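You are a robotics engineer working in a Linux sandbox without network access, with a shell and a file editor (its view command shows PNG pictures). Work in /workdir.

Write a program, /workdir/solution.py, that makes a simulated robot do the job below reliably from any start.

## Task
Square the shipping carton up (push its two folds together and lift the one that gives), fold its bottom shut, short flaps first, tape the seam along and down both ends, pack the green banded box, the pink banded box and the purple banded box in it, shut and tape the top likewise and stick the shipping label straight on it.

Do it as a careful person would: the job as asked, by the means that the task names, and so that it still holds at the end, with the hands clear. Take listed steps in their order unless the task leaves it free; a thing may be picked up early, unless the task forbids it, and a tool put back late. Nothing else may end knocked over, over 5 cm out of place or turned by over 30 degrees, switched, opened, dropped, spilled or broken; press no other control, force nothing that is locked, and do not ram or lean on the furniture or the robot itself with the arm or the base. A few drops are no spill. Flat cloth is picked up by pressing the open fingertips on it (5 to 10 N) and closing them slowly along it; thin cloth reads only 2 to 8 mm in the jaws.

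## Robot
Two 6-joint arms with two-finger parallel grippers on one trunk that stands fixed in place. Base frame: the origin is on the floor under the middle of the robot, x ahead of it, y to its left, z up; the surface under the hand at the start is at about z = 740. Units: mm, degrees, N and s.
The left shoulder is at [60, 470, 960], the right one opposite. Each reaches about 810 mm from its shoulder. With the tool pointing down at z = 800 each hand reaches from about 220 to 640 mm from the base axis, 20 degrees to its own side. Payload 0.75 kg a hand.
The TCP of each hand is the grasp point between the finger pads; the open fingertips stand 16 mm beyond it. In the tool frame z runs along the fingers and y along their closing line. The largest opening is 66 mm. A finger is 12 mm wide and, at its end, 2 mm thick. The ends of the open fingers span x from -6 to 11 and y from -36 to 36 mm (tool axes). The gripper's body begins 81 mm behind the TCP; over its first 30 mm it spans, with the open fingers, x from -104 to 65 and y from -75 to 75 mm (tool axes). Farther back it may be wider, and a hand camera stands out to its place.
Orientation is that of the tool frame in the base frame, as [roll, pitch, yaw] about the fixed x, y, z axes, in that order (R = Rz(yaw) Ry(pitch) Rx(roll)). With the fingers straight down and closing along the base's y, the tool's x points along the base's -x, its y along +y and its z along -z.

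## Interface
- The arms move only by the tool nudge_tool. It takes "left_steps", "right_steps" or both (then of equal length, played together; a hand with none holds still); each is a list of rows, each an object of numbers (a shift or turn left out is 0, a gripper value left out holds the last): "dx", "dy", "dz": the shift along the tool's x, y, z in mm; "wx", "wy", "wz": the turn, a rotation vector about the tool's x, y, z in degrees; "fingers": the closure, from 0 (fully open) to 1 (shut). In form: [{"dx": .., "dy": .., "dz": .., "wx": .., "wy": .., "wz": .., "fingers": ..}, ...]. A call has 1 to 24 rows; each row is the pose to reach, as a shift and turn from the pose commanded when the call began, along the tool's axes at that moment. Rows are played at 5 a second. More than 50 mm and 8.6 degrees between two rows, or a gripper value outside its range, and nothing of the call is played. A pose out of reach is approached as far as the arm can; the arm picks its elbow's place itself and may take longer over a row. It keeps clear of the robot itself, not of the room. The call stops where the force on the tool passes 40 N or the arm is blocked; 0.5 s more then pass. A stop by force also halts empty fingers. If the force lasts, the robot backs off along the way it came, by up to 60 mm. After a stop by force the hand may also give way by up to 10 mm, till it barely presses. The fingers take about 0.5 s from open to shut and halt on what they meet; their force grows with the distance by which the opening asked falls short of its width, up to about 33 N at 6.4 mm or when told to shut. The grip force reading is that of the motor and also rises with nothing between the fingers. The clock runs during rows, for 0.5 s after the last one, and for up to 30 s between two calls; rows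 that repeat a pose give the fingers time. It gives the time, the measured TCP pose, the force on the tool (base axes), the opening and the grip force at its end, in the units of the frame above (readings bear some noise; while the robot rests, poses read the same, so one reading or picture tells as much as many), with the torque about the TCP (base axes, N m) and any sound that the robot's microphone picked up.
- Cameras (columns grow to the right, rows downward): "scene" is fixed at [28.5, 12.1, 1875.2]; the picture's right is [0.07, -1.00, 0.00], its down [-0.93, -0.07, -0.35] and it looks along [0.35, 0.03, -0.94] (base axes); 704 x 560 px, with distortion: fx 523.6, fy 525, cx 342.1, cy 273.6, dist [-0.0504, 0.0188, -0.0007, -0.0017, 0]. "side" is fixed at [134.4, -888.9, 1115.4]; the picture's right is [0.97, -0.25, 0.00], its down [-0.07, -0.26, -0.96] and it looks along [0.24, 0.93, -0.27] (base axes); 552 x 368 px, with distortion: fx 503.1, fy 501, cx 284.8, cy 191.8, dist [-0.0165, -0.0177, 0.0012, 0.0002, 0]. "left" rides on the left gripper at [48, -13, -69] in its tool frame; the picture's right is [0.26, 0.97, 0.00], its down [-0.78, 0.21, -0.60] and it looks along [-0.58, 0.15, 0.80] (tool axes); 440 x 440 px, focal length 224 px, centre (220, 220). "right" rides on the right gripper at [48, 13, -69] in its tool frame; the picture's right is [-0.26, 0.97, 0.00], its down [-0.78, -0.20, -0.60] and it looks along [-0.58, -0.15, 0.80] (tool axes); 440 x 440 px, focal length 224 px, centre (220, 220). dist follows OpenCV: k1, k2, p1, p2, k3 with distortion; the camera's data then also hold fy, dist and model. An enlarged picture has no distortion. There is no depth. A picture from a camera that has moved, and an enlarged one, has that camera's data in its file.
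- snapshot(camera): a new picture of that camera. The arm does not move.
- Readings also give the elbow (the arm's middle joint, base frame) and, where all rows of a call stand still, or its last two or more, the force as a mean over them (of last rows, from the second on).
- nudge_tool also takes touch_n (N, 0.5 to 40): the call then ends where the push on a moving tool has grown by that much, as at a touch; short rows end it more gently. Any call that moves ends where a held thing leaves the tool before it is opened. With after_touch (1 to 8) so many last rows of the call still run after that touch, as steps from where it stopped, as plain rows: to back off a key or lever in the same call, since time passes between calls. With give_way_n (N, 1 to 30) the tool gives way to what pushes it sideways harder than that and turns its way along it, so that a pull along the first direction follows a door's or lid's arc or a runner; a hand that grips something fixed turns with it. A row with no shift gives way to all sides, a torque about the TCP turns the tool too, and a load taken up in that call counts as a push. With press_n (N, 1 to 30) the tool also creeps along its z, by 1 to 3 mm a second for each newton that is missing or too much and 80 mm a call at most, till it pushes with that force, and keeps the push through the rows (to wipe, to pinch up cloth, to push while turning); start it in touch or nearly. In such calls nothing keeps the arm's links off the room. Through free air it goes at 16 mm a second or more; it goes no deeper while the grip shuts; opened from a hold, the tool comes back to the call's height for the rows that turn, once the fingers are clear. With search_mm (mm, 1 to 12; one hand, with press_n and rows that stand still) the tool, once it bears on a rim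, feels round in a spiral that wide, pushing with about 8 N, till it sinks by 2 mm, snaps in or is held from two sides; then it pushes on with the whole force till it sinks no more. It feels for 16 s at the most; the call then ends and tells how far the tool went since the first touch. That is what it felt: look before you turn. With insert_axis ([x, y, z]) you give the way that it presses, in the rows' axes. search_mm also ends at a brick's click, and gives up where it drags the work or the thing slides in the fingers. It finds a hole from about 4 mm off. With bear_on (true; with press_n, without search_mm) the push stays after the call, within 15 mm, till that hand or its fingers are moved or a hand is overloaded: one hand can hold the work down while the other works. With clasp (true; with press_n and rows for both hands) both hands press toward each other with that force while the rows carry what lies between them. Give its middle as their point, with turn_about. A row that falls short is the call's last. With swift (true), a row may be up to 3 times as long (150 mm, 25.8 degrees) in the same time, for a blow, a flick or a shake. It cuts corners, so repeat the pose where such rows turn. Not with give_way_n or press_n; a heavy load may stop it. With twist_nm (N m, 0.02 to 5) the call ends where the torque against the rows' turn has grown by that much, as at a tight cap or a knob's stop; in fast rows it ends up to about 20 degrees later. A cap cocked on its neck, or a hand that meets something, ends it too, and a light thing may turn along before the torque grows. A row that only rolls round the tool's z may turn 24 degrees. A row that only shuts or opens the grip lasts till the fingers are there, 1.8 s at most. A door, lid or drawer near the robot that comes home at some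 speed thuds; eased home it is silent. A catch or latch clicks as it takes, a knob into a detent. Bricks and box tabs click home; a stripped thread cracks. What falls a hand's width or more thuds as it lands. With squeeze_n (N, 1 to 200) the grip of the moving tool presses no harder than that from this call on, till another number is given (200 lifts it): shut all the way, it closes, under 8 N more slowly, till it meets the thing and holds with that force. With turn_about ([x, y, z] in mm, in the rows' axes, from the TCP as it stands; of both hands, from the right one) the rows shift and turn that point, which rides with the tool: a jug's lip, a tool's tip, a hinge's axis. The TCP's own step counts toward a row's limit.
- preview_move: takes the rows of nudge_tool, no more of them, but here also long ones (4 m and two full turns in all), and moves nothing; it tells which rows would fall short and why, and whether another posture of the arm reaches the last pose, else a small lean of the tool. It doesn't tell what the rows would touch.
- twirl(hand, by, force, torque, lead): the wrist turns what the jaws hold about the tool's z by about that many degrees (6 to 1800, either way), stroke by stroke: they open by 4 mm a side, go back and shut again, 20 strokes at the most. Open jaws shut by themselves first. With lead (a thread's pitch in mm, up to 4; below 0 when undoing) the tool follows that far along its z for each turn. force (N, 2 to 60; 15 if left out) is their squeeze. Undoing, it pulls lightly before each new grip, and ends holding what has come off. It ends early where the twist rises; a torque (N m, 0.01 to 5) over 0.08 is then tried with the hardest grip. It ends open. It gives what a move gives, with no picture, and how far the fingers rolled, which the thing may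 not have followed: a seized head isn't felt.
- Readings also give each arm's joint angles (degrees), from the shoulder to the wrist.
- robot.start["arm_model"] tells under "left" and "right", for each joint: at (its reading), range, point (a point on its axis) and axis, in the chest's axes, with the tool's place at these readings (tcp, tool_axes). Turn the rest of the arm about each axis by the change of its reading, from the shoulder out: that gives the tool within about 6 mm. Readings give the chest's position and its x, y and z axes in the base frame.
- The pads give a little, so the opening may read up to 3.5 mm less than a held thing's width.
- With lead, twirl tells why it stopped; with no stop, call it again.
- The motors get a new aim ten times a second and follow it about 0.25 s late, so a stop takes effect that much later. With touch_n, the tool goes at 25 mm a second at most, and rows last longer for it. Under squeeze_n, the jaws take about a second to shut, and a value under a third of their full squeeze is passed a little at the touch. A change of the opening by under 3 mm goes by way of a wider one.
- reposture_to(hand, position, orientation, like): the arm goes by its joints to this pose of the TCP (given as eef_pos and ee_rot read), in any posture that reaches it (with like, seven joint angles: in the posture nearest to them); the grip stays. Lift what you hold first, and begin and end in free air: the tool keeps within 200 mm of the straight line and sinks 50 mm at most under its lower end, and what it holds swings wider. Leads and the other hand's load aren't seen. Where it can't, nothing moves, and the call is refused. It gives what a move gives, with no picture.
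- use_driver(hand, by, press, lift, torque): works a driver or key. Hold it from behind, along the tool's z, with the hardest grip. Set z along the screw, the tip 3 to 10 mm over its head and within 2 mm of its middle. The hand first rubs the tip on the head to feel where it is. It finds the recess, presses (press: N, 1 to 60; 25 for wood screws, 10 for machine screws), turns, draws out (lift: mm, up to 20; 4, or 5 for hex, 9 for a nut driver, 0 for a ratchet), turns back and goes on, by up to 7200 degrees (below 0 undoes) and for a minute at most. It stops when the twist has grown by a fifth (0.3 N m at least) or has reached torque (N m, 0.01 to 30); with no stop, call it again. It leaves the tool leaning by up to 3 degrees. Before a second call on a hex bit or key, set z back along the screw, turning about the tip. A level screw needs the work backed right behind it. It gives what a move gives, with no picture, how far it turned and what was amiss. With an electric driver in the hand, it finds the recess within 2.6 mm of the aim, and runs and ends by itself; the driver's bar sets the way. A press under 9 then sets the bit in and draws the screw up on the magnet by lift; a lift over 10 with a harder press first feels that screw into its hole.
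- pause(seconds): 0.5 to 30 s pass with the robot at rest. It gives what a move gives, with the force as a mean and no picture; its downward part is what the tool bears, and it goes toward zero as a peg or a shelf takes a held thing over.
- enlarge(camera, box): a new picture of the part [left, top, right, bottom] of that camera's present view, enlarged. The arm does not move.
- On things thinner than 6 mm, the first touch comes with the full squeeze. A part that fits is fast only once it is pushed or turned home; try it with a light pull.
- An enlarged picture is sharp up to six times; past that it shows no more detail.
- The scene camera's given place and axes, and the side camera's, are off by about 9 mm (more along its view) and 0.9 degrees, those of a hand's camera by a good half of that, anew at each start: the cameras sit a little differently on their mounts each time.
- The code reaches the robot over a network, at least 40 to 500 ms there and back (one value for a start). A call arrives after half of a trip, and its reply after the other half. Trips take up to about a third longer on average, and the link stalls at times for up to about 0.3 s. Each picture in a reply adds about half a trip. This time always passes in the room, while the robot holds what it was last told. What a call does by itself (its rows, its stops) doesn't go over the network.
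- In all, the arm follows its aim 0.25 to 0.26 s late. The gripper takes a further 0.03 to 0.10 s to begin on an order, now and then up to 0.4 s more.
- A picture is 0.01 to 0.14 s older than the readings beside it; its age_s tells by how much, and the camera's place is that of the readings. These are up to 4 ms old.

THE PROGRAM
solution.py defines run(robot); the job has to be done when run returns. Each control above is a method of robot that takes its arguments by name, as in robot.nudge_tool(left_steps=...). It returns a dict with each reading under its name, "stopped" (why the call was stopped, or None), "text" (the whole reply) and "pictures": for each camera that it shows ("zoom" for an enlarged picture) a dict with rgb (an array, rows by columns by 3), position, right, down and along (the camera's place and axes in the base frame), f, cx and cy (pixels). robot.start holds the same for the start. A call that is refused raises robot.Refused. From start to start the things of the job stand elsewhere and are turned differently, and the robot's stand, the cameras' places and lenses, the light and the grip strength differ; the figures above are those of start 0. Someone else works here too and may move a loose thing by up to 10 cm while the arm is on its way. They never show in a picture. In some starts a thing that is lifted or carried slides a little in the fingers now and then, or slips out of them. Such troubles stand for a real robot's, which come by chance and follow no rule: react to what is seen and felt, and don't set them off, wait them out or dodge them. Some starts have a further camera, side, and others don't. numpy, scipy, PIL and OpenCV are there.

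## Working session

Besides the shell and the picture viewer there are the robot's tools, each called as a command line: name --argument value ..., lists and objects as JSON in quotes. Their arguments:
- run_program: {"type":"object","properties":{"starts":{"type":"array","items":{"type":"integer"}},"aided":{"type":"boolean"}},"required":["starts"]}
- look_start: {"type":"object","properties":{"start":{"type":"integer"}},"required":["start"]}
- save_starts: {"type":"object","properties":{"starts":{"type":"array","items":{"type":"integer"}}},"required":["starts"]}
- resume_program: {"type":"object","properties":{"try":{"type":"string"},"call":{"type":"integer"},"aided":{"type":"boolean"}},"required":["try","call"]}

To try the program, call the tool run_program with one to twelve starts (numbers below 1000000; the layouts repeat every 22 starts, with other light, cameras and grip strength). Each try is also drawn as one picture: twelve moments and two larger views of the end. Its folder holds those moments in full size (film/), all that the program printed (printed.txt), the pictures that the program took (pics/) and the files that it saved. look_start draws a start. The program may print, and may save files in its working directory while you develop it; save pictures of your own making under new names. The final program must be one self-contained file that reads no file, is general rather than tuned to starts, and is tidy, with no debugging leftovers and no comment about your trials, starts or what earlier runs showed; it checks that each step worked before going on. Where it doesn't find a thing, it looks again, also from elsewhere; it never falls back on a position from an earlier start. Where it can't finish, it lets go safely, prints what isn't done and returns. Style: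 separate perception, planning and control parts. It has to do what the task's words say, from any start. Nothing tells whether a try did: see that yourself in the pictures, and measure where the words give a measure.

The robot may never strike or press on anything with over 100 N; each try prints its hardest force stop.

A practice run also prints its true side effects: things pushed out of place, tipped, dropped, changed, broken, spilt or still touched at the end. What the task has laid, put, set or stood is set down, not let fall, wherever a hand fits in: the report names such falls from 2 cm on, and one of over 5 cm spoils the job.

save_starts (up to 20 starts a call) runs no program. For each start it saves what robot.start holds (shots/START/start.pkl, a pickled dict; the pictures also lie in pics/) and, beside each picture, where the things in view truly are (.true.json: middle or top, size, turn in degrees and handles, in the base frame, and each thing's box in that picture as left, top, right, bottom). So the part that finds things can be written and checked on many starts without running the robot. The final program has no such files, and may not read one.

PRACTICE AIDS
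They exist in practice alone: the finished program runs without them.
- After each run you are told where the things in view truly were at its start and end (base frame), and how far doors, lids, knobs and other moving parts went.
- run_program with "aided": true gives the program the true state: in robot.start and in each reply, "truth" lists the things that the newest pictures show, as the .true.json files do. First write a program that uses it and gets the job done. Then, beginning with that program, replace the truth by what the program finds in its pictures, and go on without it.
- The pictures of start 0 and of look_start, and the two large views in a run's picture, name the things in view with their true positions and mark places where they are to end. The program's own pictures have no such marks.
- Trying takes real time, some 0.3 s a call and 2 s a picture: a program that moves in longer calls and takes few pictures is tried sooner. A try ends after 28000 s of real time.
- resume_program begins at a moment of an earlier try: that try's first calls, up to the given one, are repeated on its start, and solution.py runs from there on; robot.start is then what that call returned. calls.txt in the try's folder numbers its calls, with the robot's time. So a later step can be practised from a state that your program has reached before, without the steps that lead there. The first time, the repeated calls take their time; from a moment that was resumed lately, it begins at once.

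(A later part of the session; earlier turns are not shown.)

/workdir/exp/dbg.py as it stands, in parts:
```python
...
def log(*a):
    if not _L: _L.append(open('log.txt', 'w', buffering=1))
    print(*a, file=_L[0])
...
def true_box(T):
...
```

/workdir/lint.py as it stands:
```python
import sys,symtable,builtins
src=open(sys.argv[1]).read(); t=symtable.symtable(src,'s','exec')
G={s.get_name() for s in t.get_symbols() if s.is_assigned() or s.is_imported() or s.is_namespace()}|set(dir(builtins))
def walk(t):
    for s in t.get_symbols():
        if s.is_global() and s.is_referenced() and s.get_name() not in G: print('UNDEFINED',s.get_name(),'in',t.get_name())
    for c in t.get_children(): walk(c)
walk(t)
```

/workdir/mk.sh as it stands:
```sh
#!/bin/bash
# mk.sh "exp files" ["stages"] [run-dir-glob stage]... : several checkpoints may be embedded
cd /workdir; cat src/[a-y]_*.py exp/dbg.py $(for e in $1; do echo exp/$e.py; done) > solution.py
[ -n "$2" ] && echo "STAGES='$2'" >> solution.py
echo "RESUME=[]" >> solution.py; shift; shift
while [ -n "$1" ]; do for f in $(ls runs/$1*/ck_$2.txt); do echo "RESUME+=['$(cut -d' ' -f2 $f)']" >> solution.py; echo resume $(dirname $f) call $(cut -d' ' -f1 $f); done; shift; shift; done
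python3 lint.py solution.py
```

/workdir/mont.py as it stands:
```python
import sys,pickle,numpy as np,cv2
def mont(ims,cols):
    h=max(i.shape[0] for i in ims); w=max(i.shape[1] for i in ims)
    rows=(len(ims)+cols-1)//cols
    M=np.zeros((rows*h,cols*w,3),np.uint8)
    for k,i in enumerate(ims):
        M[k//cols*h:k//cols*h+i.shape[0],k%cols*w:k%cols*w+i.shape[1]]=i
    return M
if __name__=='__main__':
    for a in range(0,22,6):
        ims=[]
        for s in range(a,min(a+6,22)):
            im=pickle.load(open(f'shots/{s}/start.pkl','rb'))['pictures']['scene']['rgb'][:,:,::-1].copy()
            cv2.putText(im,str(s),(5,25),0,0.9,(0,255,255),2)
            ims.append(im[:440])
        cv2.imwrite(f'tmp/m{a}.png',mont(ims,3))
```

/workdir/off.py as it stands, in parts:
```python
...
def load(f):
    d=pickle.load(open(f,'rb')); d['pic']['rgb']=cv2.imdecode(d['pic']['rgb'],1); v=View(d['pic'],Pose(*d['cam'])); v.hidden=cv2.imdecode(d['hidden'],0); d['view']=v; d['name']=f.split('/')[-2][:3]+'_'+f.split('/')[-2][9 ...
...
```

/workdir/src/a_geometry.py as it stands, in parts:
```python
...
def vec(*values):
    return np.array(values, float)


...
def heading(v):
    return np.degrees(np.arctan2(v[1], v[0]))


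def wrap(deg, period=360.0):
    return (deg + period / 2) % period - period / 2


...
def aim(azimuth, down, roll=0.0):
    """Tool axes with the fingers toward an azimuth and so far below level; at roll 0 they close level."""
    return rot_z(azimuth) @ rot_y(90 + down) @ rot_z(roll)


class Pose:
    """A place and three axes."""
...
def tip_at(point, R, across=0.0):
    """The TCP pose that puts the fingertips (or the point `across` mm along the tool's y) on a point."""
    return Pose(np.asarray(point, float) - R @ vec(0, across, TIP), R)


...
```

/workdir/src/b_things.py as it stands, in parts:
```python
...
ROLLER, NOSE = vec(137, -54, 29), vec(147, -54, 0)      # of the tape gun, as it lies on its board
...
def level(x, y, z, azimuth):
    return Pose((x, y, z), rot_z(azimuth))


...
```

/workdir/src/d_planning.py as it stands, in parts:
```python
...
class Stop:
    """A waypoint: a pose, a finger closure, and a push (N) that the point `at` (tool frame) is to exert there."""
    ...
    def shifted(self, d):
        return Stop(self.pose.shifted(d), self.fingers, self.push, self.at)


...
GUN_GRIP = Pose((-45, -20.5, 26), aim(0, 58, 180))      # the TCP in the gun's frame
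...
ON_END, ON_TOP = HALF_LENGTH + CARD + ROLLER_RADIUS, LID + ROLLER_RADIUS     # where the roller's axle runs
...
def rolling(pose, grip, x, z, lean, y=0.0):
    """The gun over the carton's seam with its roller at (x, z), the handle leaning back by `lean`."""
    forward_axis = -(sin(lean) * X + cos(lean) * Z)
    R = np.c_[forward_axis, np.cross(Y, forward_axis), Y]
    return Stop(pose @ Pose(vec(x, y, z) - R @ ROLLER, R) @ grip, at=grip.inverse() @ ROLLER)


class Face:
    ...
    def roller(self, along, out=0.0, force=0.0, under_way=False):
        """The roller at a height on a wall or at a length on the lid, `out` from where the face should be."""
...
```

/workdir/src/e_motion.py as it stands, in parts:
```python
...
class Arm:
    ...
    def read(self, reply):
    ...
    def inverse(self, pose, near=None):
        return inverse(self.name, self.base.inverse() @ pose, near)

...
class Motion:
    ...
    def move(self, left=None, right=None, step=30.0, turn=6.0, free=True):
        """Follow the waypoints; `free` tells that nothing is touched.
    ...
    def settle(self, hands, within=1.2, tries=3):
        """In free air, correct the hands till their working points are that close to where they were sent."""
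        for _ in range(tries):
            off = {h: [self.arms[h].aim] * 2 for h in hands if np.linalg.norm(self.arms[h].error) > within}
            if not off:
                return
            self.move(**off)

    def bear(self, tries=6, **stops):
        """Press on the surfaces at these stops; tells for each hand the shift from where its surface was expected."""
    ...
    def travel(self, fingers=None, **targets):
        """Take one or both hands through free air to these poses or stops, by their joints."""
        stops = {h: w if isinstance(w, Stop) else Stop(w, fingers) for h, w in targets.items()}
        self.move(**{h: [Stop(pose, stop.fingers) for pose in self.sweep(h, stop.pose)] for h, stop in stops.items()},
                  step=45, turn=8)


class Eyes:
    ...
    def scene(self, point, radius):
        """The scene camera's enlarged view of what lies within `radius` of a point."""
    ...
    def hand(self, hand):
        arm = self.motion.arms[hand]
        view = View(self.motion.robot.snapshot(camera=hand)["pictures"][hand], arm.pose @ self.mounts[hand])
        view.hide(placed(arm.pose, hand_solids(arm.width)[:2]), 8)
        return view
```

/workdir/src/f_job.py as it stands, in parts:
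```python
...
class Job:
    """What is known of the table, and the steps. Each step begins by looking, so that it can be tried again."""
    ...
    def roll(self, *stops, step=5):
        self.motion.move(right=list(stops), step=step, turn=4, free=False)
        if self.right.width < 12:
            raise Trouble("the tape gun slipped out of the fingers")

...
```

```bash
cd /workdir && ls runs/069_start66 | grep -v view_ | head -30; python3 -c "
from PIL import Image
im=Image.open('runs/069_start66/film.png'); print(im.size)
for f in ('09_1045s','10_1226s','11_1365s'): print(Image.open('runs/069_start66/film/%s.png'%f).size)"; ls runs/069_start66/pics | tail -12
```

```text
calls.txt
ck_bottom.txt
ck_calibrate.txt
ck_flip.txt
ck_green.txt
ck_pink.txt
ck_purple.txt
ck_seal.txt
ck_square.txt
ck_stand.txt
ck_stock.txt
ck_top.txt
film
film.png
log.txt
pics
printed.txt
solution.py
(1280, 1000)
(640, 400)
(640, 400)
(640, 400)
561_zoom.json
561_zoom.png
599_zoom.json
599_zoom.png
601_right.json
601_right.png
603_right.json
603_right.png
610_zoom.json
610_zoom.png
613_zoom.json
613_zoom.png
```

View /workdir/runs/069_start66/film.png

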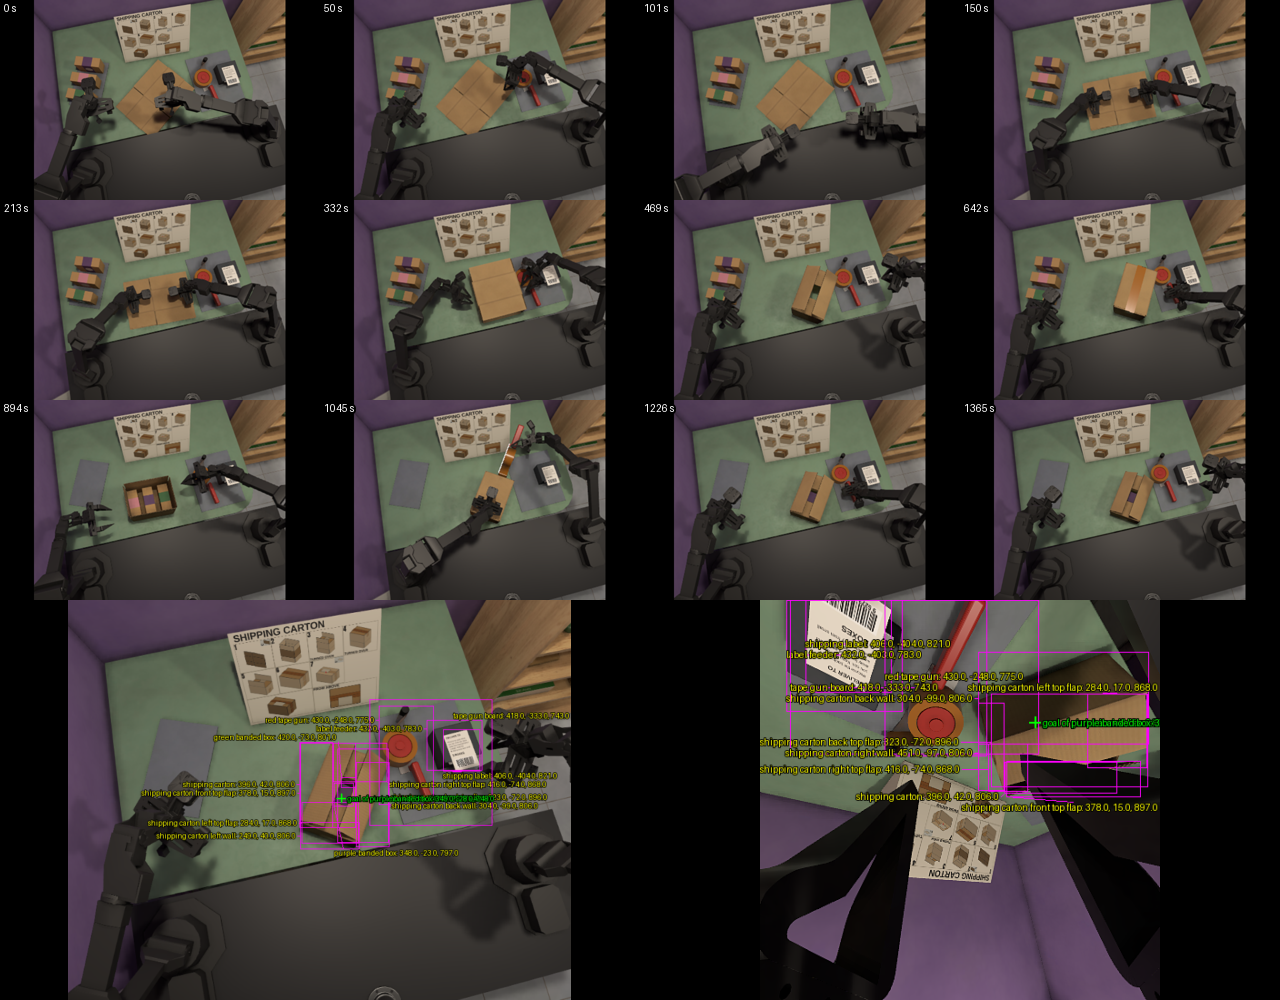

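```bash
cd /workdir && cat > exp/g1.py <<'EOF'

def gun_truth(job, what):
    r = job.motion.robot
    job.eyes.scene((470, -130, 850), 200)
    G = job.right.pose @ job.gun_grip.inverse()
    g = r.T.get('red tape gun')
    log('>> GUN', what, 'red tape gun' in r.fresh, {k: v for k, v in g.items() if k != 'box'}, 'est', G @ vec(0, 0, 29), 'roller', G @ ROLLER, 'grip', job.gun_grip.p)
def lay_tape(self, face, start, end, out=None):
    motion, self.face = self.motion, face
    self.roll(face.roller(start, 15)); motion.settle(["right"], 2.5, 3); gun_truth(self, 'air')
    force = face.forces[0]
    out = motion.bear(2, right=face.roller(start, 0, force))["right"] @ face.normal; gun_truth(self, 'touch')
    self.roll(face.roller(end, out, force, True), step=3); gun_truth(self, 'rolled'); log('>>', out, motion.sounds[-4:])
    pose = face.pose
    motion.move(left=[self.left.pose, self.left.pose.shifted(Z * 90)], free=False)
    for p, R in (((-120, -150, 150), aim(100, 60)), ((-140, -140, 70), aim(90, 35)), ((-140, -100, 40), aim(90, 30))):
        try:
            motion.travel(0, left=pose @ tip_at(p, R)); self.eyes.hand('left')
        except Trouble as e: log('>>', e)
    self.roll(face.roller(end, 25)); self.eyes.hand('left')
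    raise SystemExit
Job.lay_tape = lay_tape
EOF
./mk.sh g1 "top seal2" 069_start66 top
```

```text
resume runs/069_start66 call 424
```

resume_program --try "069_start66" --call 424 --aided true

```text
start 66: the program ran to its end; ended at 1012 s after 23 calls; force stops 3, the hardest at 43 N; side effects: none; picture: runs/070_start66/film.png
truly, at the start (base frame, mm): shipping carton middle [338.0, 125.0, 742.0], turned -53.0 degrees; green banded box middle [474.0, 476.0, 800.0], turned -113.0 degrees; shipping carton inside top [291.0, 90.0, 826.0], turned -53.0 degrees; pink banded box middle [567.0, 440.0, 800.0], turned -111.0 degrees; purple banded box middle [660.0, 404.0, 800.0], turned -109.0 degrees; shipping label middle [406.0, -404.0, 821.0], turned -88.0 degrees; shipping carton front bottom flap middle [253.0, 61.0, 742.0], turned to 0.0 degrees (shut 90.0, open 0.0); shipping carton left bottom flap middle [234.0, 93.0, 749.0], turned to 0.0 degrees (shut 90.0, open 0.0); shipping carton back bottom flap middle [352.0, -71.0, 751.0], turned to 0.0 degrees (shut 90.0, open 0.0); shipping carton left wall middle [316.0, 155.0, 749.0], turned to 2.0 degrees (shut 90.0, open 0.0); shipping carton back wall middle [437.0, -7.0, 751.0], turned to 178.0 degrees (shut 90.0, open 0.0); shipping carton right bottom flap middle [377.0, -99.0, 745.0], turned to -0.0 degrees (shut 90.0, open 0.0); shipping carton right wall middle [460.0, -38.0, 745.0], turned to 2.0 degrees (shut 90.0, open 0.0); shipping carton front top flap middle [424.0, 189.0, 742.0], turned to 0.0 degrees (shut 90.0, open 0.0); shipping carton left top flap middle [398.0, 216.0, 749.0], turned to 0.0 degrees (shut 90.0, open 0.0); shipping carton back top flap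 middle [522.0, 57.0, 751.0], turned to 0.0 degrees (shut 90.0, open 0.0)
truly, at the end (base frame, mm): shipping carton middle [377.0, 128.0, 742.0], turned -95.0 degrees; green banded box middle [359.0, 10.0, 807.0], turned 178.0 degrees; shipping carton inside top [318.0, 133.0, 826.0], turned -95.0 degrees; pink banded box middle [359.0, 168.0, 804.0], turned 176.0 degrees; purple banded box middle [372.0, 77.0, 807.0], turned 170.0 degrees; shipping label middle [406.0, -404.0, 821.0], turned -88.0 degrees; label feeder middle [432.0, -403.0, 783.0], turned -88.0 degrees; red tape gun middle [410.0, -264.0, 775.0], turned 6.0 degrees; tape gun board middle [418.0, -333.0, 743.0], turned -88.0 degrees; shipping carton left bottom flap middle [278.0, 175.0, 748.0], turned to 0.2 degrees (shut 90.0, open 0.0); shipping carton left wall middle [380.0, 166.0, 748.0], turned to 2.0 degrees (shut 90.0, open 0.0); shipping carton front bottom flap middle [270.0, 138.0, 742.0], turned to 0.1 degrees (shut 90.0, open 0.0); shipping carton left top flap middle [482.0, 157.0, 748.0], turned to 0.0 degrees (shut 90.0, open 0.0); shipping carton right wall middle [359.0, -74.0, 745.0], turned to 2.0 degrees (shut 90.0, open 0.0); shipping carton right bottom flap middle [256.0, -64.0, 745.0], turned to -0.0 degrees (shut 90.0, open 0.0); shipping carton back wall middle [362.0, -36.0, 751.0], turned to 178.0 degrees (shut 90.0, open 0.0)
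truly, parts that move: shipping carton front bottom flap turns from 90 (shut) to 0 (open) degrees: 0 at the start, 0 to 0.1 on the way, 0.1 at the end; shipping carton left bottom flap turns from 90 (shut) to 0 (open) degrees: 0 at the start, 0 to 0.3 on the way, 0.2 at the end; shipping carton back bottom flap turns from 90 (shut) to 0 (open) degrees: 0 at the start, 0 to 0.4 on the way, 0.4 at the end; shipping carton left wall turns from 90 (shut) to 0 (open) degrees: 2 at the start, 2 to 2 on the way, 2 at the end; shipping carton back wall turns from 90 (shut) to 0 (open) degrees: 178 at the start, 178 to 178 on the way, 178 at the end; shipping carton right bottom flap turns from 90 (shut) to 0 (open) degrees: -0 at the start, -0 to 0.3 on the way, -0 at the end; shipping carton right wall turns from 90 (shut) to 0 (open) degrees: 2 at the start, 2 to 2 on the way, 2 at the end; shipping carton front top flap turns from 90 (shut) to 0 (open) degrees: 0 at the start, 0 to 0.1 on the way, 0.1 at the end
TROUBLE in seal2 the carton has moved
```

```bash
cd /workdir && cat mm.py | head -20; ls runs/069_start66/view_* | tail -14; python3 - <<'EOF'
from PIL import Image
import numpy as np, glob
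fs=sorted(glob.glob('runs/069_start66/pics/*_right.png'))[-6:]
print(fs)
ims=[np.asarray(Image.open(f).convert('RGB')).astype(float) for f in fs]
ims=[np.clip((i/255)**0.6*255,0,255).astype(np.uint8) for i in ims]
Image.fromarray(np.vstack([np.hstack(ims[:3]),np.hstack(ims[3:])])).save('tmp/v.png')
EOF
```

```text
import sys,cv2
from mont import mont
# usage: mm.py cols scale files...
cols=int(sys.argv[1]); sc=float(sys.argv[2])
ims=[]
for f in sys.argv[3:]:
    im=cv2.imread(f)
    if sc>20: s=sc/im.shape[0]
    else: s=sc
    im=cv2.resize(im,None,fx=s,fy=s,interpolation=cv2.INTER_AREA if s<1 else cv2.INTER_CUBIC)
    cv2.putText(im,f.split('/')[-1][:-4],(3,14),0,0.45,(0,255,255),1)
    ims.append(im)
cv2.imwrite('/workdir/tmp/v.png',mont(ims,cols))
runs/069_start66/view_441.pkl
runs/069_start66/view_443.pkl
runs/069_start66/view_452.pkl
runs/069_start66/view_455.pkl
runs/069_start66/view_495.pkl
runs/069_start66/view_497.pkl
runs/069_start66/view_499.pkl
runs/069_start66/view_506.pkl
runs/069_start66/view_509.pkl
runs/069_start66/view_545.pkl
runs/069_start66/view_547.pkl
runs/069_start66/view_549.pkl
runs/069_start66/view_556.pkl
runs/069_start66/view_559.pkl
['runs/069_start66/pics/491_right.png', 'runs/069_start66/pics/493_right.png', 'runs/069_start66/pics/549_right.png', 'runs/069_start66/pics/551_right.png', 'runs/069_start66/pics/601_right.png', 'runs/069_start66/pics/603_right.png']
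```

View /workdir/tmp/v.png

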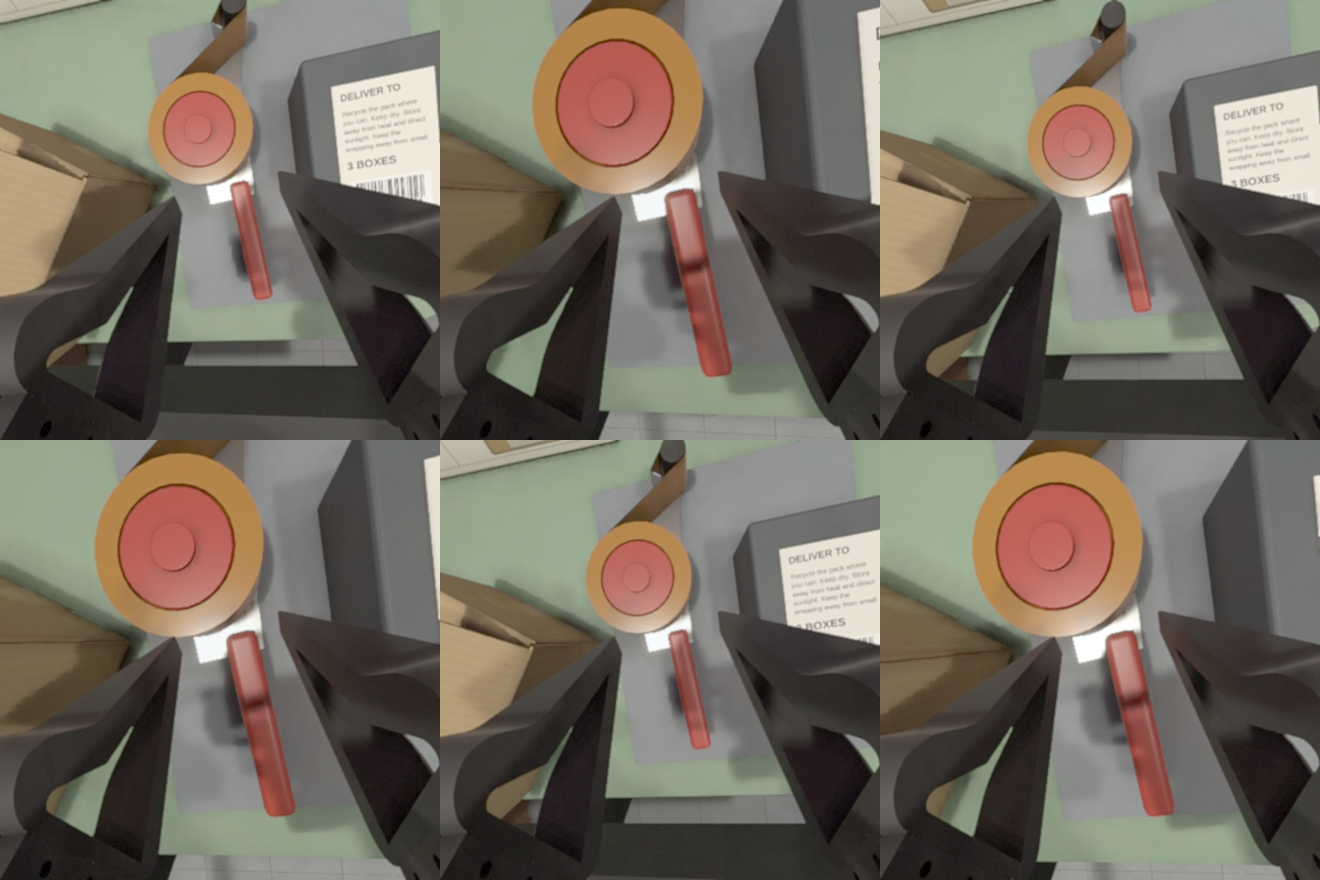

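```bash
cd /workdir && python3 - <<'EOF'
import cv2, numpy as np, glob
fs=sorted(glob.glob('runs/069_start66/pics/*_right.png'))[-6:]
ims=[]
for k,f in enumerate(fs):
    i=cv2.imread(f).astype(float)
    c=i[100:260,0:160]
    c=np.clip((c/255*2.2)**0.8*255,0,255).astype(np.uint8)
    ims.append(cv2.resize(c,None,fx=2.7,fy=2.7,interpolation=cv2.INTER_CUBIC))
cv2.imwrite('tmp/v.png',np.vstack([np.hstack(ims[0::2]),np.hstack(ims[1::2])]))
EOF
grep -n "heard" runs/069_start66/log.txt | cut -c1-60 | paste -sd' ' | cut -c1-2500
```

```text
375:     !! ['heard: rip'] 378:     !! ['heard: rip'] 384:     !! ['heard: rip'] 387:     !! ['heard: rip'] 394:     !! ['heard: snap, rip'] 396:     !! ['heard: rip'] 403:     !! ['heard: rip, rip'] 407:     !! ['heard: rip, rip, rip'] 411:     !! ['heard: rip, rip'] 414:     !! ['heard: rip'] 422:     !! ['heard: rip'] 425:     !! ['heard: rip'] 430:     !! ['heard: snap'] 739:     !! ['heard: rip'] 761:     !! ['heard: snap']
```

View /workdir/tmp/v.png

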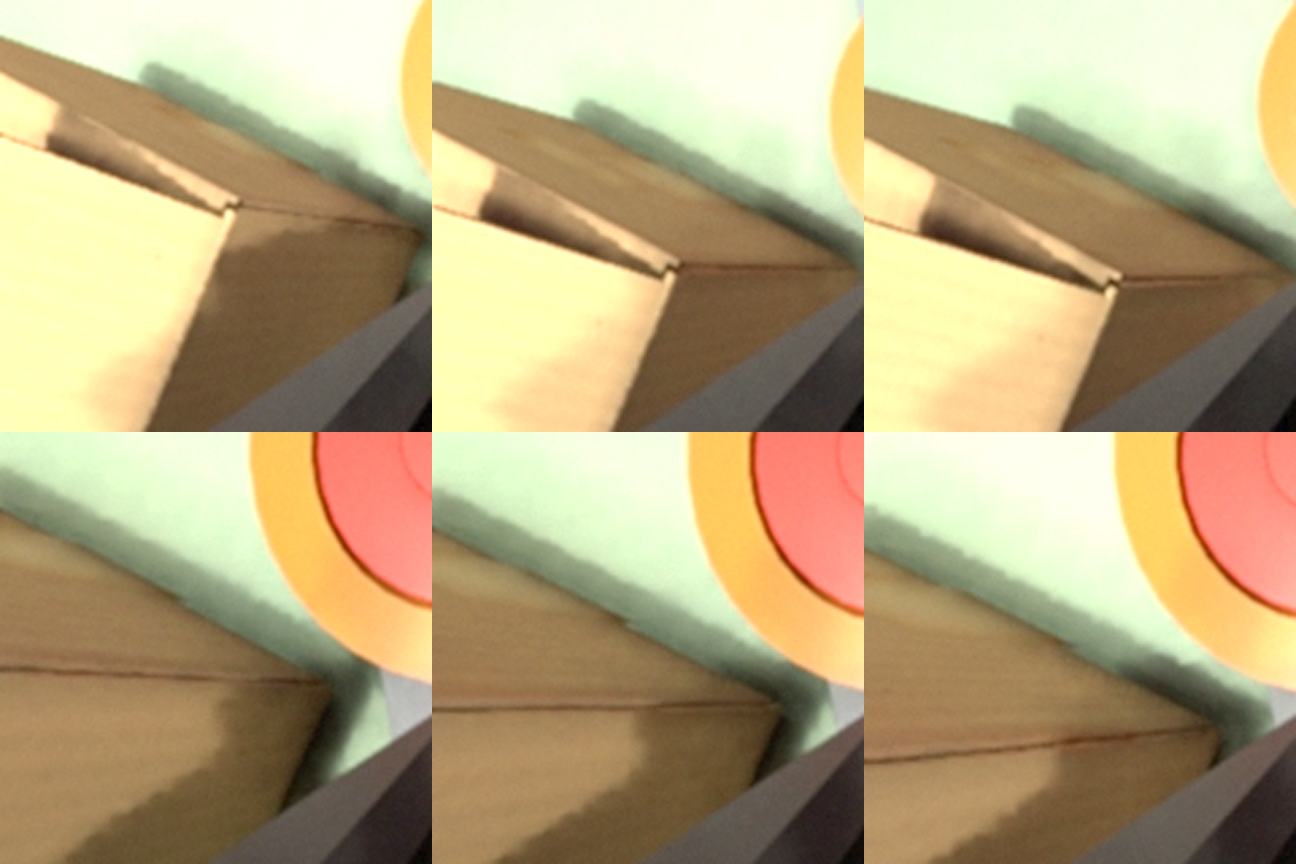

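```bash
cd /workdir && cat off.py | head -50; cat > tmp/t11.py <<'EOF'
exec(open('/workdir/off.py').read())
import pickle
for r in sorted(glob.glob('runs/06[789]*')):
    out=[]
    for f in sorted(glob.glob(r+'/view_*.pkl')):
        d=pickle.load(open(f,'rb'))
        if d['stage'] not in('seal','seal2') or d['kind']!='scene': continue
        ang,off,w,p,R=d['arms']['right']
        if not 18<w<26: continue
        g=d['T'].get('red tape gun')
        if g is None: out.append('none'); continue
        G=Pose(p,R)@GUN_GRIP.inverse()
        out.append('%s %s'%(f[-7:-4],(G.inverse()@np.array(g['centre'])-[0,0,29]).round(0)))
        last=g
    print(r[5:],*out)
print(last)
EOF
OMP_NUM_THREADS=1 python3 tmp/t11.py
```

```text
# offline access to the views saved by runs
import glob,os,sys
os.chdir('/workdir')
exec(''.join(open(f).read() for f in sorted(glob.glob('/workdir/src/[a-y]_*.py')))+open('/workdir/exp/dbg.py').read())
log=print
def load(f):
    d=pickle.load(open(f,'rb')); d['pic']['rgb']=cv2.imdecode(d['pic']['rgb'],1); v=View(d['pic'],Pose(*d['cam'])); v.hidden=cv2.imdecode(d['hidden'],0); d['view']=v; d['name']=f.split('/')[-2][:3]+'_'+f.split('/')[-2][9:]+'#'+f[-7:-4]; return d
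def views(pat,stage=None,kind=None):
    D=[load(f) for f in sorted(glob.glob('runs/%s/view_*.pkl'%pat))]
    return [d for d in D if (not stage or d['stage'] in stage.split()) and (not kind or d['kind']==kind)]
def draw(d,solids=None,h=360,text=''):
    v=d['view']; im=d['pic']['rgb'][...,::-1].copy(); im[v.hidden>0]=im[v.hidden>0]//2+np.uint8([60,0,0]); s=h/im.shape[0]; im=cv2.resize(im,None,fx=s,fy=s,interpolation=cv2.INTER_AREA if s<1 else cv2.INTER_CUBIC)
    if solids is not None:
        o=Outline(v,solids)
        for u in v.project(o.points(np.vstack(solids))): cv2.circle(im,tuple((((u+.5)*s-.5)*8).clip(-1e5,1e5).round().astype(int).tolist()),7,(0,255,255),-1,16,3)
    cv2.putText(im,d['name']+' '+text,(3,14),0,.45,(255,255,0)); return im
def show(ims,cols):
    from mont import mont
    cv2.imwrite('tmp/v.png',mont(ims,cols))
def shots_of(pat):
    D=views(pat,'calibrate'); sc=[d for d in D if d['kind']=='scene'][-1]; H=[d for d in D if d['kind']=='hand']
    return sc,H,[HandShot(d['args'][0],d['view'],d['arms'][d['args'][0]][0],Pose(*d['mounts'][d['args'][0]])) for d in H]
067_start47 151 [-9.  0. -3.] 154 [-8. -3. -6.] 408 [-6. -0. -2.] 411 [-6. -4. -5.]
067_start50 152 [-6. -5. -2.] 155 [-4. -7.  0.] 436 [-0. -4.  1.] 439 [ 2. -7.  4.]
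067_start52 153 [-5. -7.  4.] 156 [-6. -0.  6.] 415 [-3. -6.  1.] 418 [-4. -0.  3.]
067_start53 136 [-9. -0. -7.] 139 [-6. -8. -7.] 375 [-4. -0. -5.] 378 [ 1. -8. -6.]
067_start55 141 [-9.  1.  1.] 144 [-10.   1.  -5.] 375 [-7.  2.  1.] 378 [-8.  0. -5.]
067_start56 142 [-11.  -9.  -6.] 145 [-8. -9.  0.]
067_start57 147 [-10.  -1.  -6.] 150 [-7. -9. -7.] 393 [-3. -0. -3.] 396 [-1. -8. -3.]
067_start58 135 [-9. -6. -4.] 138 [-7. -9. -0.] 364 [-8. -7. -4.] 367 [-6. -8. -1.]
068_start56 157 [-9. -9. -4.] 160 [ -6. -10.   2.] 406 [ -2.  -9. -10.] 409 [  1. -10.  -3.]
068_start59 176 [-8. -6. -1.] 179 [-7. -5.  3.] 441 [-6. -6.  3.] 444 [-5. -5.  7.]
068_start60 141 [-11.  -4.  -8.] 144 [ -8. -10.  -4.] 396 [-6. -5. -5.] 399 [-1. -9. -4.]
068_start61 138 [-11.  -4.  -3.] 141 [-10.  -5.  -2.] 388 [-6. -4. -2.] 391 [-5. -5.  1.]
068_start62 146 [-6. -7.  5.] 149 [-6. -1.  7.] 393 [-4. -7.  2.] 396 [-5. -1.  5.]
068_start63 141 [ -8. -10.  -3.] 144 [-6. -7.  4.] 388 [ -7. -10.  -1.] 391 [-5. -7.  6.]
068_start64 140 [-12.   1.  -4.] 143 [-11.  -2.  -7.] 374 [-10.   1.  -1.] 377 [-10.  -2.  -5.]
068_start65 144 [-10.  -8.  -7.] 147 [ -6. -11.  -2.] 381 [-8. -7. -4.] 384 [ -5. -10.   2.]
069_start60 148 [-10.  -4.  -6.] 151 [-7. -9. -1.] 395 [-2. -5. -3.] 398 [  1. -10.   1.]
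069_start66 200 [-5. -6. -6.] 203 [-4. -5. -1.] 452 [-7. -6.  0.] 455 [-5. -5.  5.] 506 [-4. -6.  0.] 509 [-3. -5.  6.] 556 [-5. -7.  0.] 559 [-4. -5.  6.]
069_start67 147 [-9. -5. -8.] 150 [-7. -9. -5.] 395 [-4. -5. -4.] 398 [-2. -9. -0.]
069_start68 147 [ -8. -13.  -7.] 150 [ -5. -13.   4.] 397 [ -8. -13.  -6.] 400 [ -5. -13.   5.]
069_start69 146 [-6. -0. -0.] 149 [-6. -1. -3.] 385 [-4.  0.  2.] 388 [-4. -1. -0.]
069_start70 152 [-8. -4. -4.] 155 [-6. -8. -1.] 406 [-1. -5. -1.] 409 [ 1. -7.  1.]
069_start71 143 [-8.  1.  0.] 146 [-9.  0. -5.] 396 [-6.  2. -1.] 399 [-6.  0. -6.]
069_start72 152 [-9. -6. -3.] 155 [-7. -8.  1.] 393 [-10.  -6.  -4.] 396 [-7. -7. -0.]
{'name': 'red tape gun', 'centre': [545.0, -228.0, 1015.0], 'size': [307.0, 125.0, 58.0], 'yaw': 155.0, 'tilt': 89, 'foot_top_z': [852.0, 1178.0], 'handles': [[547.0, -226.0, 1110.0]]}
```

```bash
cd /workdir && cat > exp/g1.py <<'EOF'

def gun_truth(job, what):
    r = job.motion.robot; n = len(job.motion.sounds)
    job.eyes.scene((450, -100, 900), 300)
    K, _ = true_box({k: r.T[k] for k in r.fresh}); P = job.face.pose
    K = level(*K.p, heading(P.R[:, 0]) + wrap(heading(K.R[:, 0]) - heading(P.R[:, 0]), 180)).inverse()
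    G = job.right.pose @ job.gun_grip.inverse(); g = r.T.get('red tape gun')
    c, h = K @ vec(*g['centre']), K @ vec(*g['handles'][0])
    ec, eh = P.inverse() @ (G @ vec(0, 0, 29)), P.inverse() @ (G @ vec(-93, -20, 29))
    log('>> GUN', what, 'red tape gun' in r.fresh, 'c', c, 'h', h, 'est', ec, eh, 'roller', P.inverse() @ (G @ ROLLER), 'yaw %.0f' % (g['yaw'] + heading(K.R[:, 0])), 'tilt', g['tilt'], job.motion.sounds[SEEN[0]:])
    SEEN[0] = n
SEEN = [0]
def lay_tape(self, face, start, end, out=None):
    motion, self.face = self.motion, face
    def at(z, y, out=0, force=0, lean=-62):
        s = rolling(face.pose, self.gun_grip, -ON_END, z, lean, y)
        return Stop(s.pose.shifted(face.normal * out), None, -face.normal * force, s.at)
    def poke(z, y, lean=-62):
        n = len(motion.sounds)
        self.roll(at(z, y, 15, 0, lean)); motion.settle(["right"], 2.5, 2)
        out = motion.bear(2, right=at(z, y, 0, 6, lean))["right"] @ face.normal
        gun_truth(self, 'z%d y%d lean%d out%.0f' % (z, y, lean, out)); self.roll(at(z, y, 15, 0, lean))
        return 'rip' in motion.sounds[n:]
    for y in (26, 22, 18, 14, 10, 6, 2):
        if poke(16, y): break
    for y in (-26, -22, -18, -14, -10, -6, -2):
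        if poke(36, y): break
    for lean in (-42, -46, -50, -54, -58, -62):
        if poke(54, 0, lean): break
    raise SystemExit
Job.lay_tape = lay_tape
EOF
./mk.sh g1 "bottom seal" 069_start69 bottom
```

```text
resume runs/069_start69 call 121
```

resume_program --try "069_start69" --call 121 --aided true

```text
start 69: the program ran to its end; ended at 741 s after 252 calls; force stops 20, the hardest at 40 N; side effects: none; picture: runs/071_start69/film.png
truly, at the start (base frame, mm): shipping carton middle [418.0, 101.0, 742.0], turned -97.0 degrees; green banded box middle [569.0, 420.0, 800.0], turned 103.0 degrees; shipping carton inside top [360.0, 108.0, 826.0], turned -97.0 degrees; pink banded box middle [472.0, 394.0, 800.0], turned 105.0 degrees; purple banded box middle [376.0, 368.0, 800.0], turned 107.0 degrees; shipping label middle [397.0, -402.0, 821.0], turned -97.0 degrees; shipping carton back bottom flap middle [292.0, -49.0, 751.0], turned to 0.0 degrees (shut 90.0, open 0.0); shipping carton right bottom flap middle [291.0, -87.0, 745.0], turned to -0.0 degrees (shut 90.0, open 0.0); shipping carton back wall middle [398.0, -63.0, 751.0], turned to 178.0 degrees (shut 90.0, open 0.0); shipping carton front bottom flap middle [313.0, 114.0, 742.0], turned to 0.0 degrees (shut 90.0, open 0.0); shipping carton left bottom flap middle [321.0, 151.0, 749.0], turned to 0.0 degrees (shut 90.0, open 0.0); shipping carton right wall middle [393.0, -100.0, 745.0], turned to 2.0 degrees (shut 90.0, open 0.0); shipping carton left wall middle [423.0, 138.0, 749.0], turned to 2.0 degrees (shut 90.0, open 0.0); shipping carton back top flap middle [503.0, -76.0, 751.0], turned to 0.0 degrees (shut 90.0, open 0.0); goods board middle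 [472.0, 394.0, 743.0], turned 105.0 degrees; shipping carton front top flap middle [524.0, 87.0, 742.0], turned to 0.0 degrees (shut 90.0, open 0.0)
truly, at the end (base frame, mm): shipping carton middle [294.0, -82.0, 888.0], turned -37.0 degrees; green banded box middle [569.0, 420.0, 800.0], turned 103.0 degrees; shipping carton inside top [344.0, -14.0, 947.0], turned -37.0 degrees; pink banded box middle [472.0, 394.0, 800.0], turned 105.0 degrees; purple banded box middle [376.0, 368.0, 800.0], turned 107.0 degrees; shipping label middle [397.0, -402.0, 821.0], turned -97.0 degrees; shipping carton front bottom flap middle [314.0, -55.0, 978.0], turned to 53.5 degrees (shut 90.0, open 0.0); shipping carton right bottom flap middle [412.0, -63.0, 948.0], turned to 90.8 degrees (shut 90.0, open 0.0); shipping carton back bottom flap middle [379.0, 22.0, 978.0], turned to 53.5 degrees (shut 90.0, open 0.0); shipping carton left bottom flap middle [281.0, 30.0, 946.0], turned to 93.6 degrees (shut 90.0, open 0.0); label feeder middle [423.0, -405.0, 783.0], turned -97.0 degrees; shipping carton right wall middle [444.0, -89.0, 888.0], turned to 87.7 degrees (shut 90.0, open 0.0); shipping carton left wall middle [249.0, 57.0, 888.0], turned to 87.7 degrees (shut 90.0, open 0.0); red tape gun middle [411.0, -256.0, 775.0], turned -1.0 degrees; shipping carton back wall middle [399.0, 50.0, 888.0], turned to 92.3 degrees (shut 90.0, open 0.0); tape gun board middle [420.0, -334.0, 743.0], turned -97.0 degrees
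truly, parts that move: shipping carton back bottom flap turns from 90 (shut) to 0 (open) degrees: 0 at the start, -1.4 to 90.5 on the way, 53.5 at the end; shipping carton right bottom flap turns from 90 (shut) to 0 (open) degrees: -0 at the start, -0 to 149.7 on the way, 90.8 at the end; shipping carton back wall turns from 90 (shut) to 0 (open) degrees: 178 at the start, 45 to 178 on the way, 92.3 at the end; shipping carton front bottom flap turns from 90 (shut) to 0 (open) degrees: 0 at the start, -1.5 to 90.4 on the way, 53.5 at the end; shipping carton left bottom flap turns from 90 (shut) to 0 (open) degrees: 0 at the start, 0 to 154.3 on the way, 93.6 at the end; shipping carton right wall turns from 90 (shut) to 0 (open) degrees: 2 at the start, 2 to 135 on the way, 87.7 at the end; shipping carton left wall turns from 90 (shut) to 0 (open) degrees: 2 at the start, 2 to 135 on the way, 87.7 at the end; shipping carton back top flap turns from 90 (shut) to 0 (open) degrees: 0 at the start, -1.6 to 2.8 on the way, 0.5 at the end
While letting go: the right arm cannot reach [ 675. -235. 1047.]
While letting go: the robot stopped in row 3 (right hand): the force on the tool passed its limit at 40 N (the readings are from after the stop); the commanded pose is now the measured one
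While letting go: the robot stopped in row 4 (right hand): the force on the tool passed its limit at 40 N (the readings are from after the stop); the commanded pose is now the measured one
While letting go: the robot stopped in row 4 (right hand): the force on the tool passed its limit at 40 N (the readings are from after the stop); the commanded pose is now the measured one
While letting go: the right arm cannot reach [ 653. -163.  934.]
While letting go: the robot stopped in row 4 (right hand): the force on the tool passed its limit at 40 N (the readings are from after the stop); the commanded pose is now the measured one
While letting go: the right arm cannot reach [ 630. -171.  900.]
While letting go: the robot stopped in row 3 (right hand): the force on the tool passed its limit at 40 N (the readings are from after the stop); the commanded pose is now the measured one
TROUBLE in seal the robot stopped in row 3 (right hand): the force on the tool passed its limit at 40 N (the readings are from after the stop); the commanded pose is now the measured one
```

```bash
cd /workdir && grep "GUN\|SETBACK" runs/071_start69/log.txt | sed 's/  */ /g; s/\[ /[/g' | cut -c1-210; grep -n -B3 -A3 "stopped in" runs/071_start69/log.txt | cut -c1-150 | sed -n 1,60p
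```

```text
>> GUN z16 y26 lean-62 out-5 True c [-284. 32.9 39.1] h [-358.3 33.7 98.1] est [-278.2 26.5 34.9] [-351.1 26.2 96.1] roller [-131.9 27.5 18.7] yaw -0 tilt 90 []
>> GUN z16 y22 lean-62 out-5 True c [-284.1 27. 35.1] h [-357.6 28.2 95.1] est [-277.3 22. 31. ] [-349.9 21.6 92.5] roller [-131. 23.3 13.9] yaw 0 tilt 91 []
>> GUN z16 y18 lean-62 out-6 True c [-283.7 22.9 37.1] h [-357.2 23.9 97.1] est [-276.5 19.3 32.6] [-349.2 18.8 94. ] roller [-130.2 20.7 15.9] yaw -1 tilt 91 []
>> GUN z16 y14 lean-62 out-7 True c [-283.3 16.4 35.1] h [-356.8 17.3 95.1] est [-275.9 13.7 31.4] [-348.6 13.1 92.7] roller [-129.5 15.5 14.8] yaw -1 tilt 91 []
>> GUN z16 y10 lean-62 out-8 True c [-283.8 11.4 36.1] h [-356.4 12.5 97.1] est [-275.1 10.3 32. ] [-347.6 10.1 93.6] roller [-128.9 11.5 14.9] yaw -1 tilt 91 ['rip']
>> GUN z36 y-26 lean-62 out-8 True c [-283.1 -24.2 53. ] h [-356.6 -23.4 114. ] est [-274.4 -26.4 49.5] [-346.6 -26.8 111.3] roller [-128.2 -24.7 31.7] yaw -1 tilt 91 []
>> GUN z36 y-22 lean-62 out-9 True c [-283.2 -19.8 58.1] h [-355.8 -18.2 120.1] est [-274.1 -22.5 54.6] [-346.3 -22.7 116.5] roller [-127.9 -21.3 36.8] yaw -1 tilt 91 []
>> GUN z36 y-18 lean-62 out-9 True c [-283.4 -14.4 58.1] h [-356.1 -12.7 119.1] est [-273.9 -17.6 54. ] [-346.1 -17.3 115.8] roller [-127.7 -16.7 36.2] yaw -1 tilt 91 []
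>> GUN z36 y-14 lean-62 out-9 True c [-283.6 -10.5 59. ] h [-356.6 -10.1 120. ] est [-273.4 -14.8 55.3] [-346. -15.3 116.8] roller [-127.2 -13.3 38.4] yaw -1 tilt 91 ['rip']
>> SETBACK the robot stopped in row 5 (right hand): the force on the tool passed its limit at 40 N (the readings are from after the stop); the commanded pose is now the measured one
>> GUN z16 y26 lean-62 out-3 True c [-282.4 25.8 38.1] h [-355.6 28.9 99.1] est [-279.8 25.2 34.9] [-352.4 25.3 96.3] roller [-133.5 25.8 18. ] yaw -2 tilt 91 ['snap']
>> GUN z16 y22 lean-62 out-2 True c [-282.9 21.7 34.1] h [-355.6 23.9 95.1] est [-280.6 22.6 30.4] [-353.3 21.8 91.8] roller [-134.3 24.2 13.7] yaw -1 tilt 91 []
>> GUN z16 y18 lean-62 out-3 True c [-282.9 16.6 33.1] h [-355.3 19.9 94.1] est [-280.1 18.5 29.9] [-352.6 18.1 91.4] roller [-133.8 20.4 12.7] yaw -2 tilt 91 ['rip']
>> SETBACK the right arm cannot reach [655. -168. 981.]
>> GUN z16 y26 lean-62 out-9 True c [-283.7 27.3 39.1] h [-356.9 29.2 99.1] est [-273.4 24. 35.6] [-346.1 24.1 97. ] roller [-127.1 24.8 18.8] yaw -1 tilt 91 ['snap']
>> GUN z16 y22 lean-62 out-10 True c [-283.2 22.4 39.1] h [-356.4 24.1 100.1] est [-272.7 20.5 35.9] [-345.4 20.6 97.3] roller [-126.4 21. 19.2] yaw -1 tilt 91 []
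>> GUN z16 y18 lean-62 out-10 True c [-283.2 16.7 38.1] h [-357.3 17.9 98.1] est [-273. 18.3 34.6] [-345.9 18.1 95.8] roller [-126.7 18.9 18.2] yaw -1 tilt 91 []
>> GUN z16 y14 lean-62 out-9 True c [-283.7 11.5 40.1] h [-357.3 11.8 100.1] est [-273.6 13.4 36. ] [-346.3 13.3 97.4] roller [-127.3 14.5 19.3] yaw -1 tilt 91 ['rip']
>> SETBACK the robot stopped in row 3 (right hand): the force on the tool passed its limit at 40 N (the readings are from after the stop); the commanded pose is now the measured one
110->> GUN z36 y-14 lean-62 out-9 True c [-283.6  -10.5   59. ] h [-356.6  -10.1  120. ] est [-273.4  -14.8   55.3] [-346.   -15.3  116.8] roller [-12
111-  #206 t444 r tip 635 -183 975 err 1.3 -2.8 3.1 r0.2 F -13 -1 -3 w21.9 q 8 52 52 79 74 -36
112-  #207 t445 r tip 604 -180 1047 err 26.6 -3.9 -87.4 r18.3 F -15 -2 -4 w21.9 q 8 51 54 77 73 -38
113:>>   !! #207 ['stopped in row 4 (right hand): the force on the tool passed its limit at 40 N (the readings are from after the stop); the commanded
114-  #208 t446 r tip 604 -180 1047 err 27.5 -5.0 -85.2 r17.2 F -4 0 -2 w21.9 q 8 51 54 76 72 -39
115-  #208 t446 l tip 330 -15 961 err -4.9 0.9 5.0 r0.8 F -2 4 1 w66.1 q 68 19 86 -24 47 50
116:>>   !! #208 ['stopped in row 5 (right hand): the force on the tool passed its limit at 40 N (the readings are from after the stop); the commanded
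117:>> SETBACK the robot stopped in row 5 (right hand): the force on the tool passed its limit at 40 N (the readings are from after the stop); the com
118-  #209 t452 r tip 433 -256 953 err 1.5 -0.7 10.4 r1.1 F 0 0 0 w21.9 q 17 27 74 27 96 -128
119-     !! ['heard: snap']
120-  #210 t454 r tip 403 -264 921 err 1.8 -0.7 6.5 r0.9 F 16 7 -5 w21.9 q 22 26 80 17 95 -146
--
181->> top 4.821113470242267
182-  #254 t538 r tip 642 -175 954 err 0.2 1.0 -3.2 r0.9 F -22 -3 -2 w21.4 q 9 60 41 77 77 -33
183-  #255 t539 r tip 629 -198 957 err 8.2 14.6 -26.9 r1.7 F -16 -2 -3 w21.4 q 8 60 44 77 78 -36
184:>>   !! #255 ['stopped in row 4 (right hand): the force on the tool passed its limit at 40 N (the readings are from after the stop); the commanded
185-  #256 t542 r tip 629 -198 957 err 1.2 1.3 -4.2 r0.3 F 26 4 -9 w21.4 q 7 55 50 78 78 -38
186-  #256 t542 l tip 329 -14 961 err -1.3 2.0 -0.1 r0.3 F -2 1 18 w65.7 q 69 20 85 -27 48 56
187-  #257 t543 r tip 629 -198 957 err 1.0 1.2 -4.0 r0.4 F 25 4 -9 w21.4 q 7 55 50 78 78 -38
--
195-  #264 t549 r tip 631 -195 957 err -0.1 3.4 4.6 r0.5 F -14 0 -1 w21.5 q 7 55 49 78 78 -37
196-  #265 t550 r tip 631 -195 957 err -1.0 0.7 2.3 r0.4 F 0 -1 -1 w21.5 q 7 55 49 78 79 -38
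197-  #266 t552 r tip 618 -187 957 err 0.1 2.6 -22.3 r2.1 F -15 -2 -4 w21.5 q 8 55 54 78 77 -40
198:>>   !! #266 ['stopped in row 3 (right hand): the force on the tool passed its limit at 40 N (the readings are from after the stop); the commanded
199-  #267 t554 r tip 618 -187 957 err -1.6 1.2 -3.0 r0.7 F 21 0 -10 w21.5 q 8 52 55 79 77 -41
200-  #267 t554 l tip 329 -14 961 err -1.5 0.8 0.1 r0.3 F -1 2 19 w65.5 q 69 20 85 -27 49 56
201-  #268 t555 r tip 616 -186 957 err -0.7 0.0 -2.2 r0.7 F 21 -1 -10 w21.5 q 8 52 56 79 77 -41
--
211-  #275 t561 r tip 633 -191 957 err 1.8 -2.4 -1.0 r0.3 F -20 -3 -1 w21.5 q 7 56 47 78 78 -36
212->> SETBACK the right arm cannot reach [ 655. -168.  981.]
213-  #276 t563 r tip 597 -150 1153 err 54.2 -50.3 -205.8 r38.2 F -4 0 -3 w21.5 q 6 62 35 74 80 -32
214:>>   !! #276 ['stopped in row 6 (right hand): the force on the tool passed its limit at 40 N (the readings are from after the stop); the commanded
215-  #277 t564 r tip 605 -158 1126 err 44.5 -44.2 -191.8 r32.6 F -7 -2 -2 w21.5 q 6 62 37 74 80 -33
216-  #277 t564 l tip 329 -14 961 err -1.3 -0.4 3.6 r0.3 F 1 1 2 w66.1 q 69 20 85 -27 49 55
217:>>   !! #277 ['stopped in row 3 (right hand): the force on the tool passed its limit at 40 N (the readings are from after the stop); the commanded
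218-  #278 t566 r tip 430 -247 956 err 202.2 39.8 -39.8 r105.2 F -14 -2 -1 w21.5 q 6 62 38 71 83 -40
219:>>   !! #278 ['stopped in row 4 (right hand): the force on the tool passed its limit at 40 N (the readings are from after the stop); the commanded
220-  #279 t567 r tip 430 -247 956 err 189.2 40.0 -51.7 r100.3 F -10 -1 -2 w21.5 q 6 62 40 69 85 -45
221-  #279 t567 l tip 327 -14 965 err 0.4 -1.3 3.0 r0.5 F -2 4 2 w66.1 q 69 20 84 -27 49 55
222:>>   !! #279 ['heard: snap', 'stopped in row 4 (right hand): the force on the tool passed its limit at 40 N (the readings are from after the stop)
223-  #280 t569 l tip 315 -8 1090 err 1.9 2.9 -88.4 r0.3 F 0 -1 4 w66.1 q 70 16 84 -26 53 54
224-  #280 t569 r tip 622 -231 1079 err 0.5 -6.6 -176.4 r32.7 F -14 0 -4 w21.5 q 3 61 43 70 86 -48
225:>>   !! #280 ['stopped in row 6 (right hand): the force on the tool passed its limit at 40 N (the readings are from after the stop); the commanded
226-  #281 t570 l tip 315 -8 1090 err 4.9 5.2 -85.4 r1.0 F 0 -2 1 w66.1 q 70 16 83 -26 54 53
227-  #281 t570 r tip 622 -231 1079 err -2.1 -4.0 -175.9 r31.8 F -11 0 -2 w21.5 q 3 61 44 70 86 -50
228:>>   !! #281 ['stopped in row 4 (right hand): the force on the tool passed its limit at 40 N (the readings are from after the stop); the commanded
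229-  #282 t571 l tip 320 320 1080 err 0.2 -307.6 -73.2 r23.1 F -4 9 -2 w66.1 q 68 14 86 -25 54 50
230-  #282 t571 r tip 320 -320 1080 err 285.5 84.2 -204.9 r57.6 F -16 -1 -2 w21.4 q 4 60 48 66 85 -50
231:>>   !! #282 ['stopped in row 3 (right hand): the force on the tool passed its limit at 40 N (the readings are from after the stop); the commanded
232-  #283 t577 l tip 369 193 1054 err 0.9 0.1 1.7 r0.8 F 7 -8 2 w66.1 q 46 -5 97 -8 65 13
233-  #283 t577 r tip 475 -232 1036 err 2.9 -3.9 4.6 r0.3 F 17 4 -1 w21.5 q 13 17 77 38 81 -39
234-  #284 t582 l tip 320 320 1080 err 0.4 0.6 -0.1 r0.9 F 7 -4 3 w66.1 q 23 -25 110 10 75 -25
--
297->> top 4.9164873778642
298-  #329 t671 r tip 643 -180 955 err 3.0 0.2 -6.1 r1.0 F -23 -2 -2 w21.9 q 8 60 41 78 77 -33
299-  #330 t672 r tip 630 -202 958 err 9.8 16.5 -24.3 r1.5 F -17 -2 -2 w21.9 q 8 60 44 77 77 -35
300:>>   !! #330 ['stopped in row 3 (right hand): the force on the tool passed its limit at 40 N (the readings are from after the stop); the commanded
301-  #331 t675 r tip 630 -202 958 err -0.2 3.4 -5.3 r0.3 F 26 4 -9 w21.9 q 6 54 51 78 78 -39
302-  #331 t675 l tip 328 -17 961 err -1.2 8.0 0.3 r1.4 F 3 -4 15 w65.2 q 68 20 86 -26 49 55
303-  #332 t676 r tip 630 -202 958 err -0.9 3.3 -5.7 r0.4 F 15 3 -10 w21.9 q 6 54 51 78 78 -39
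```

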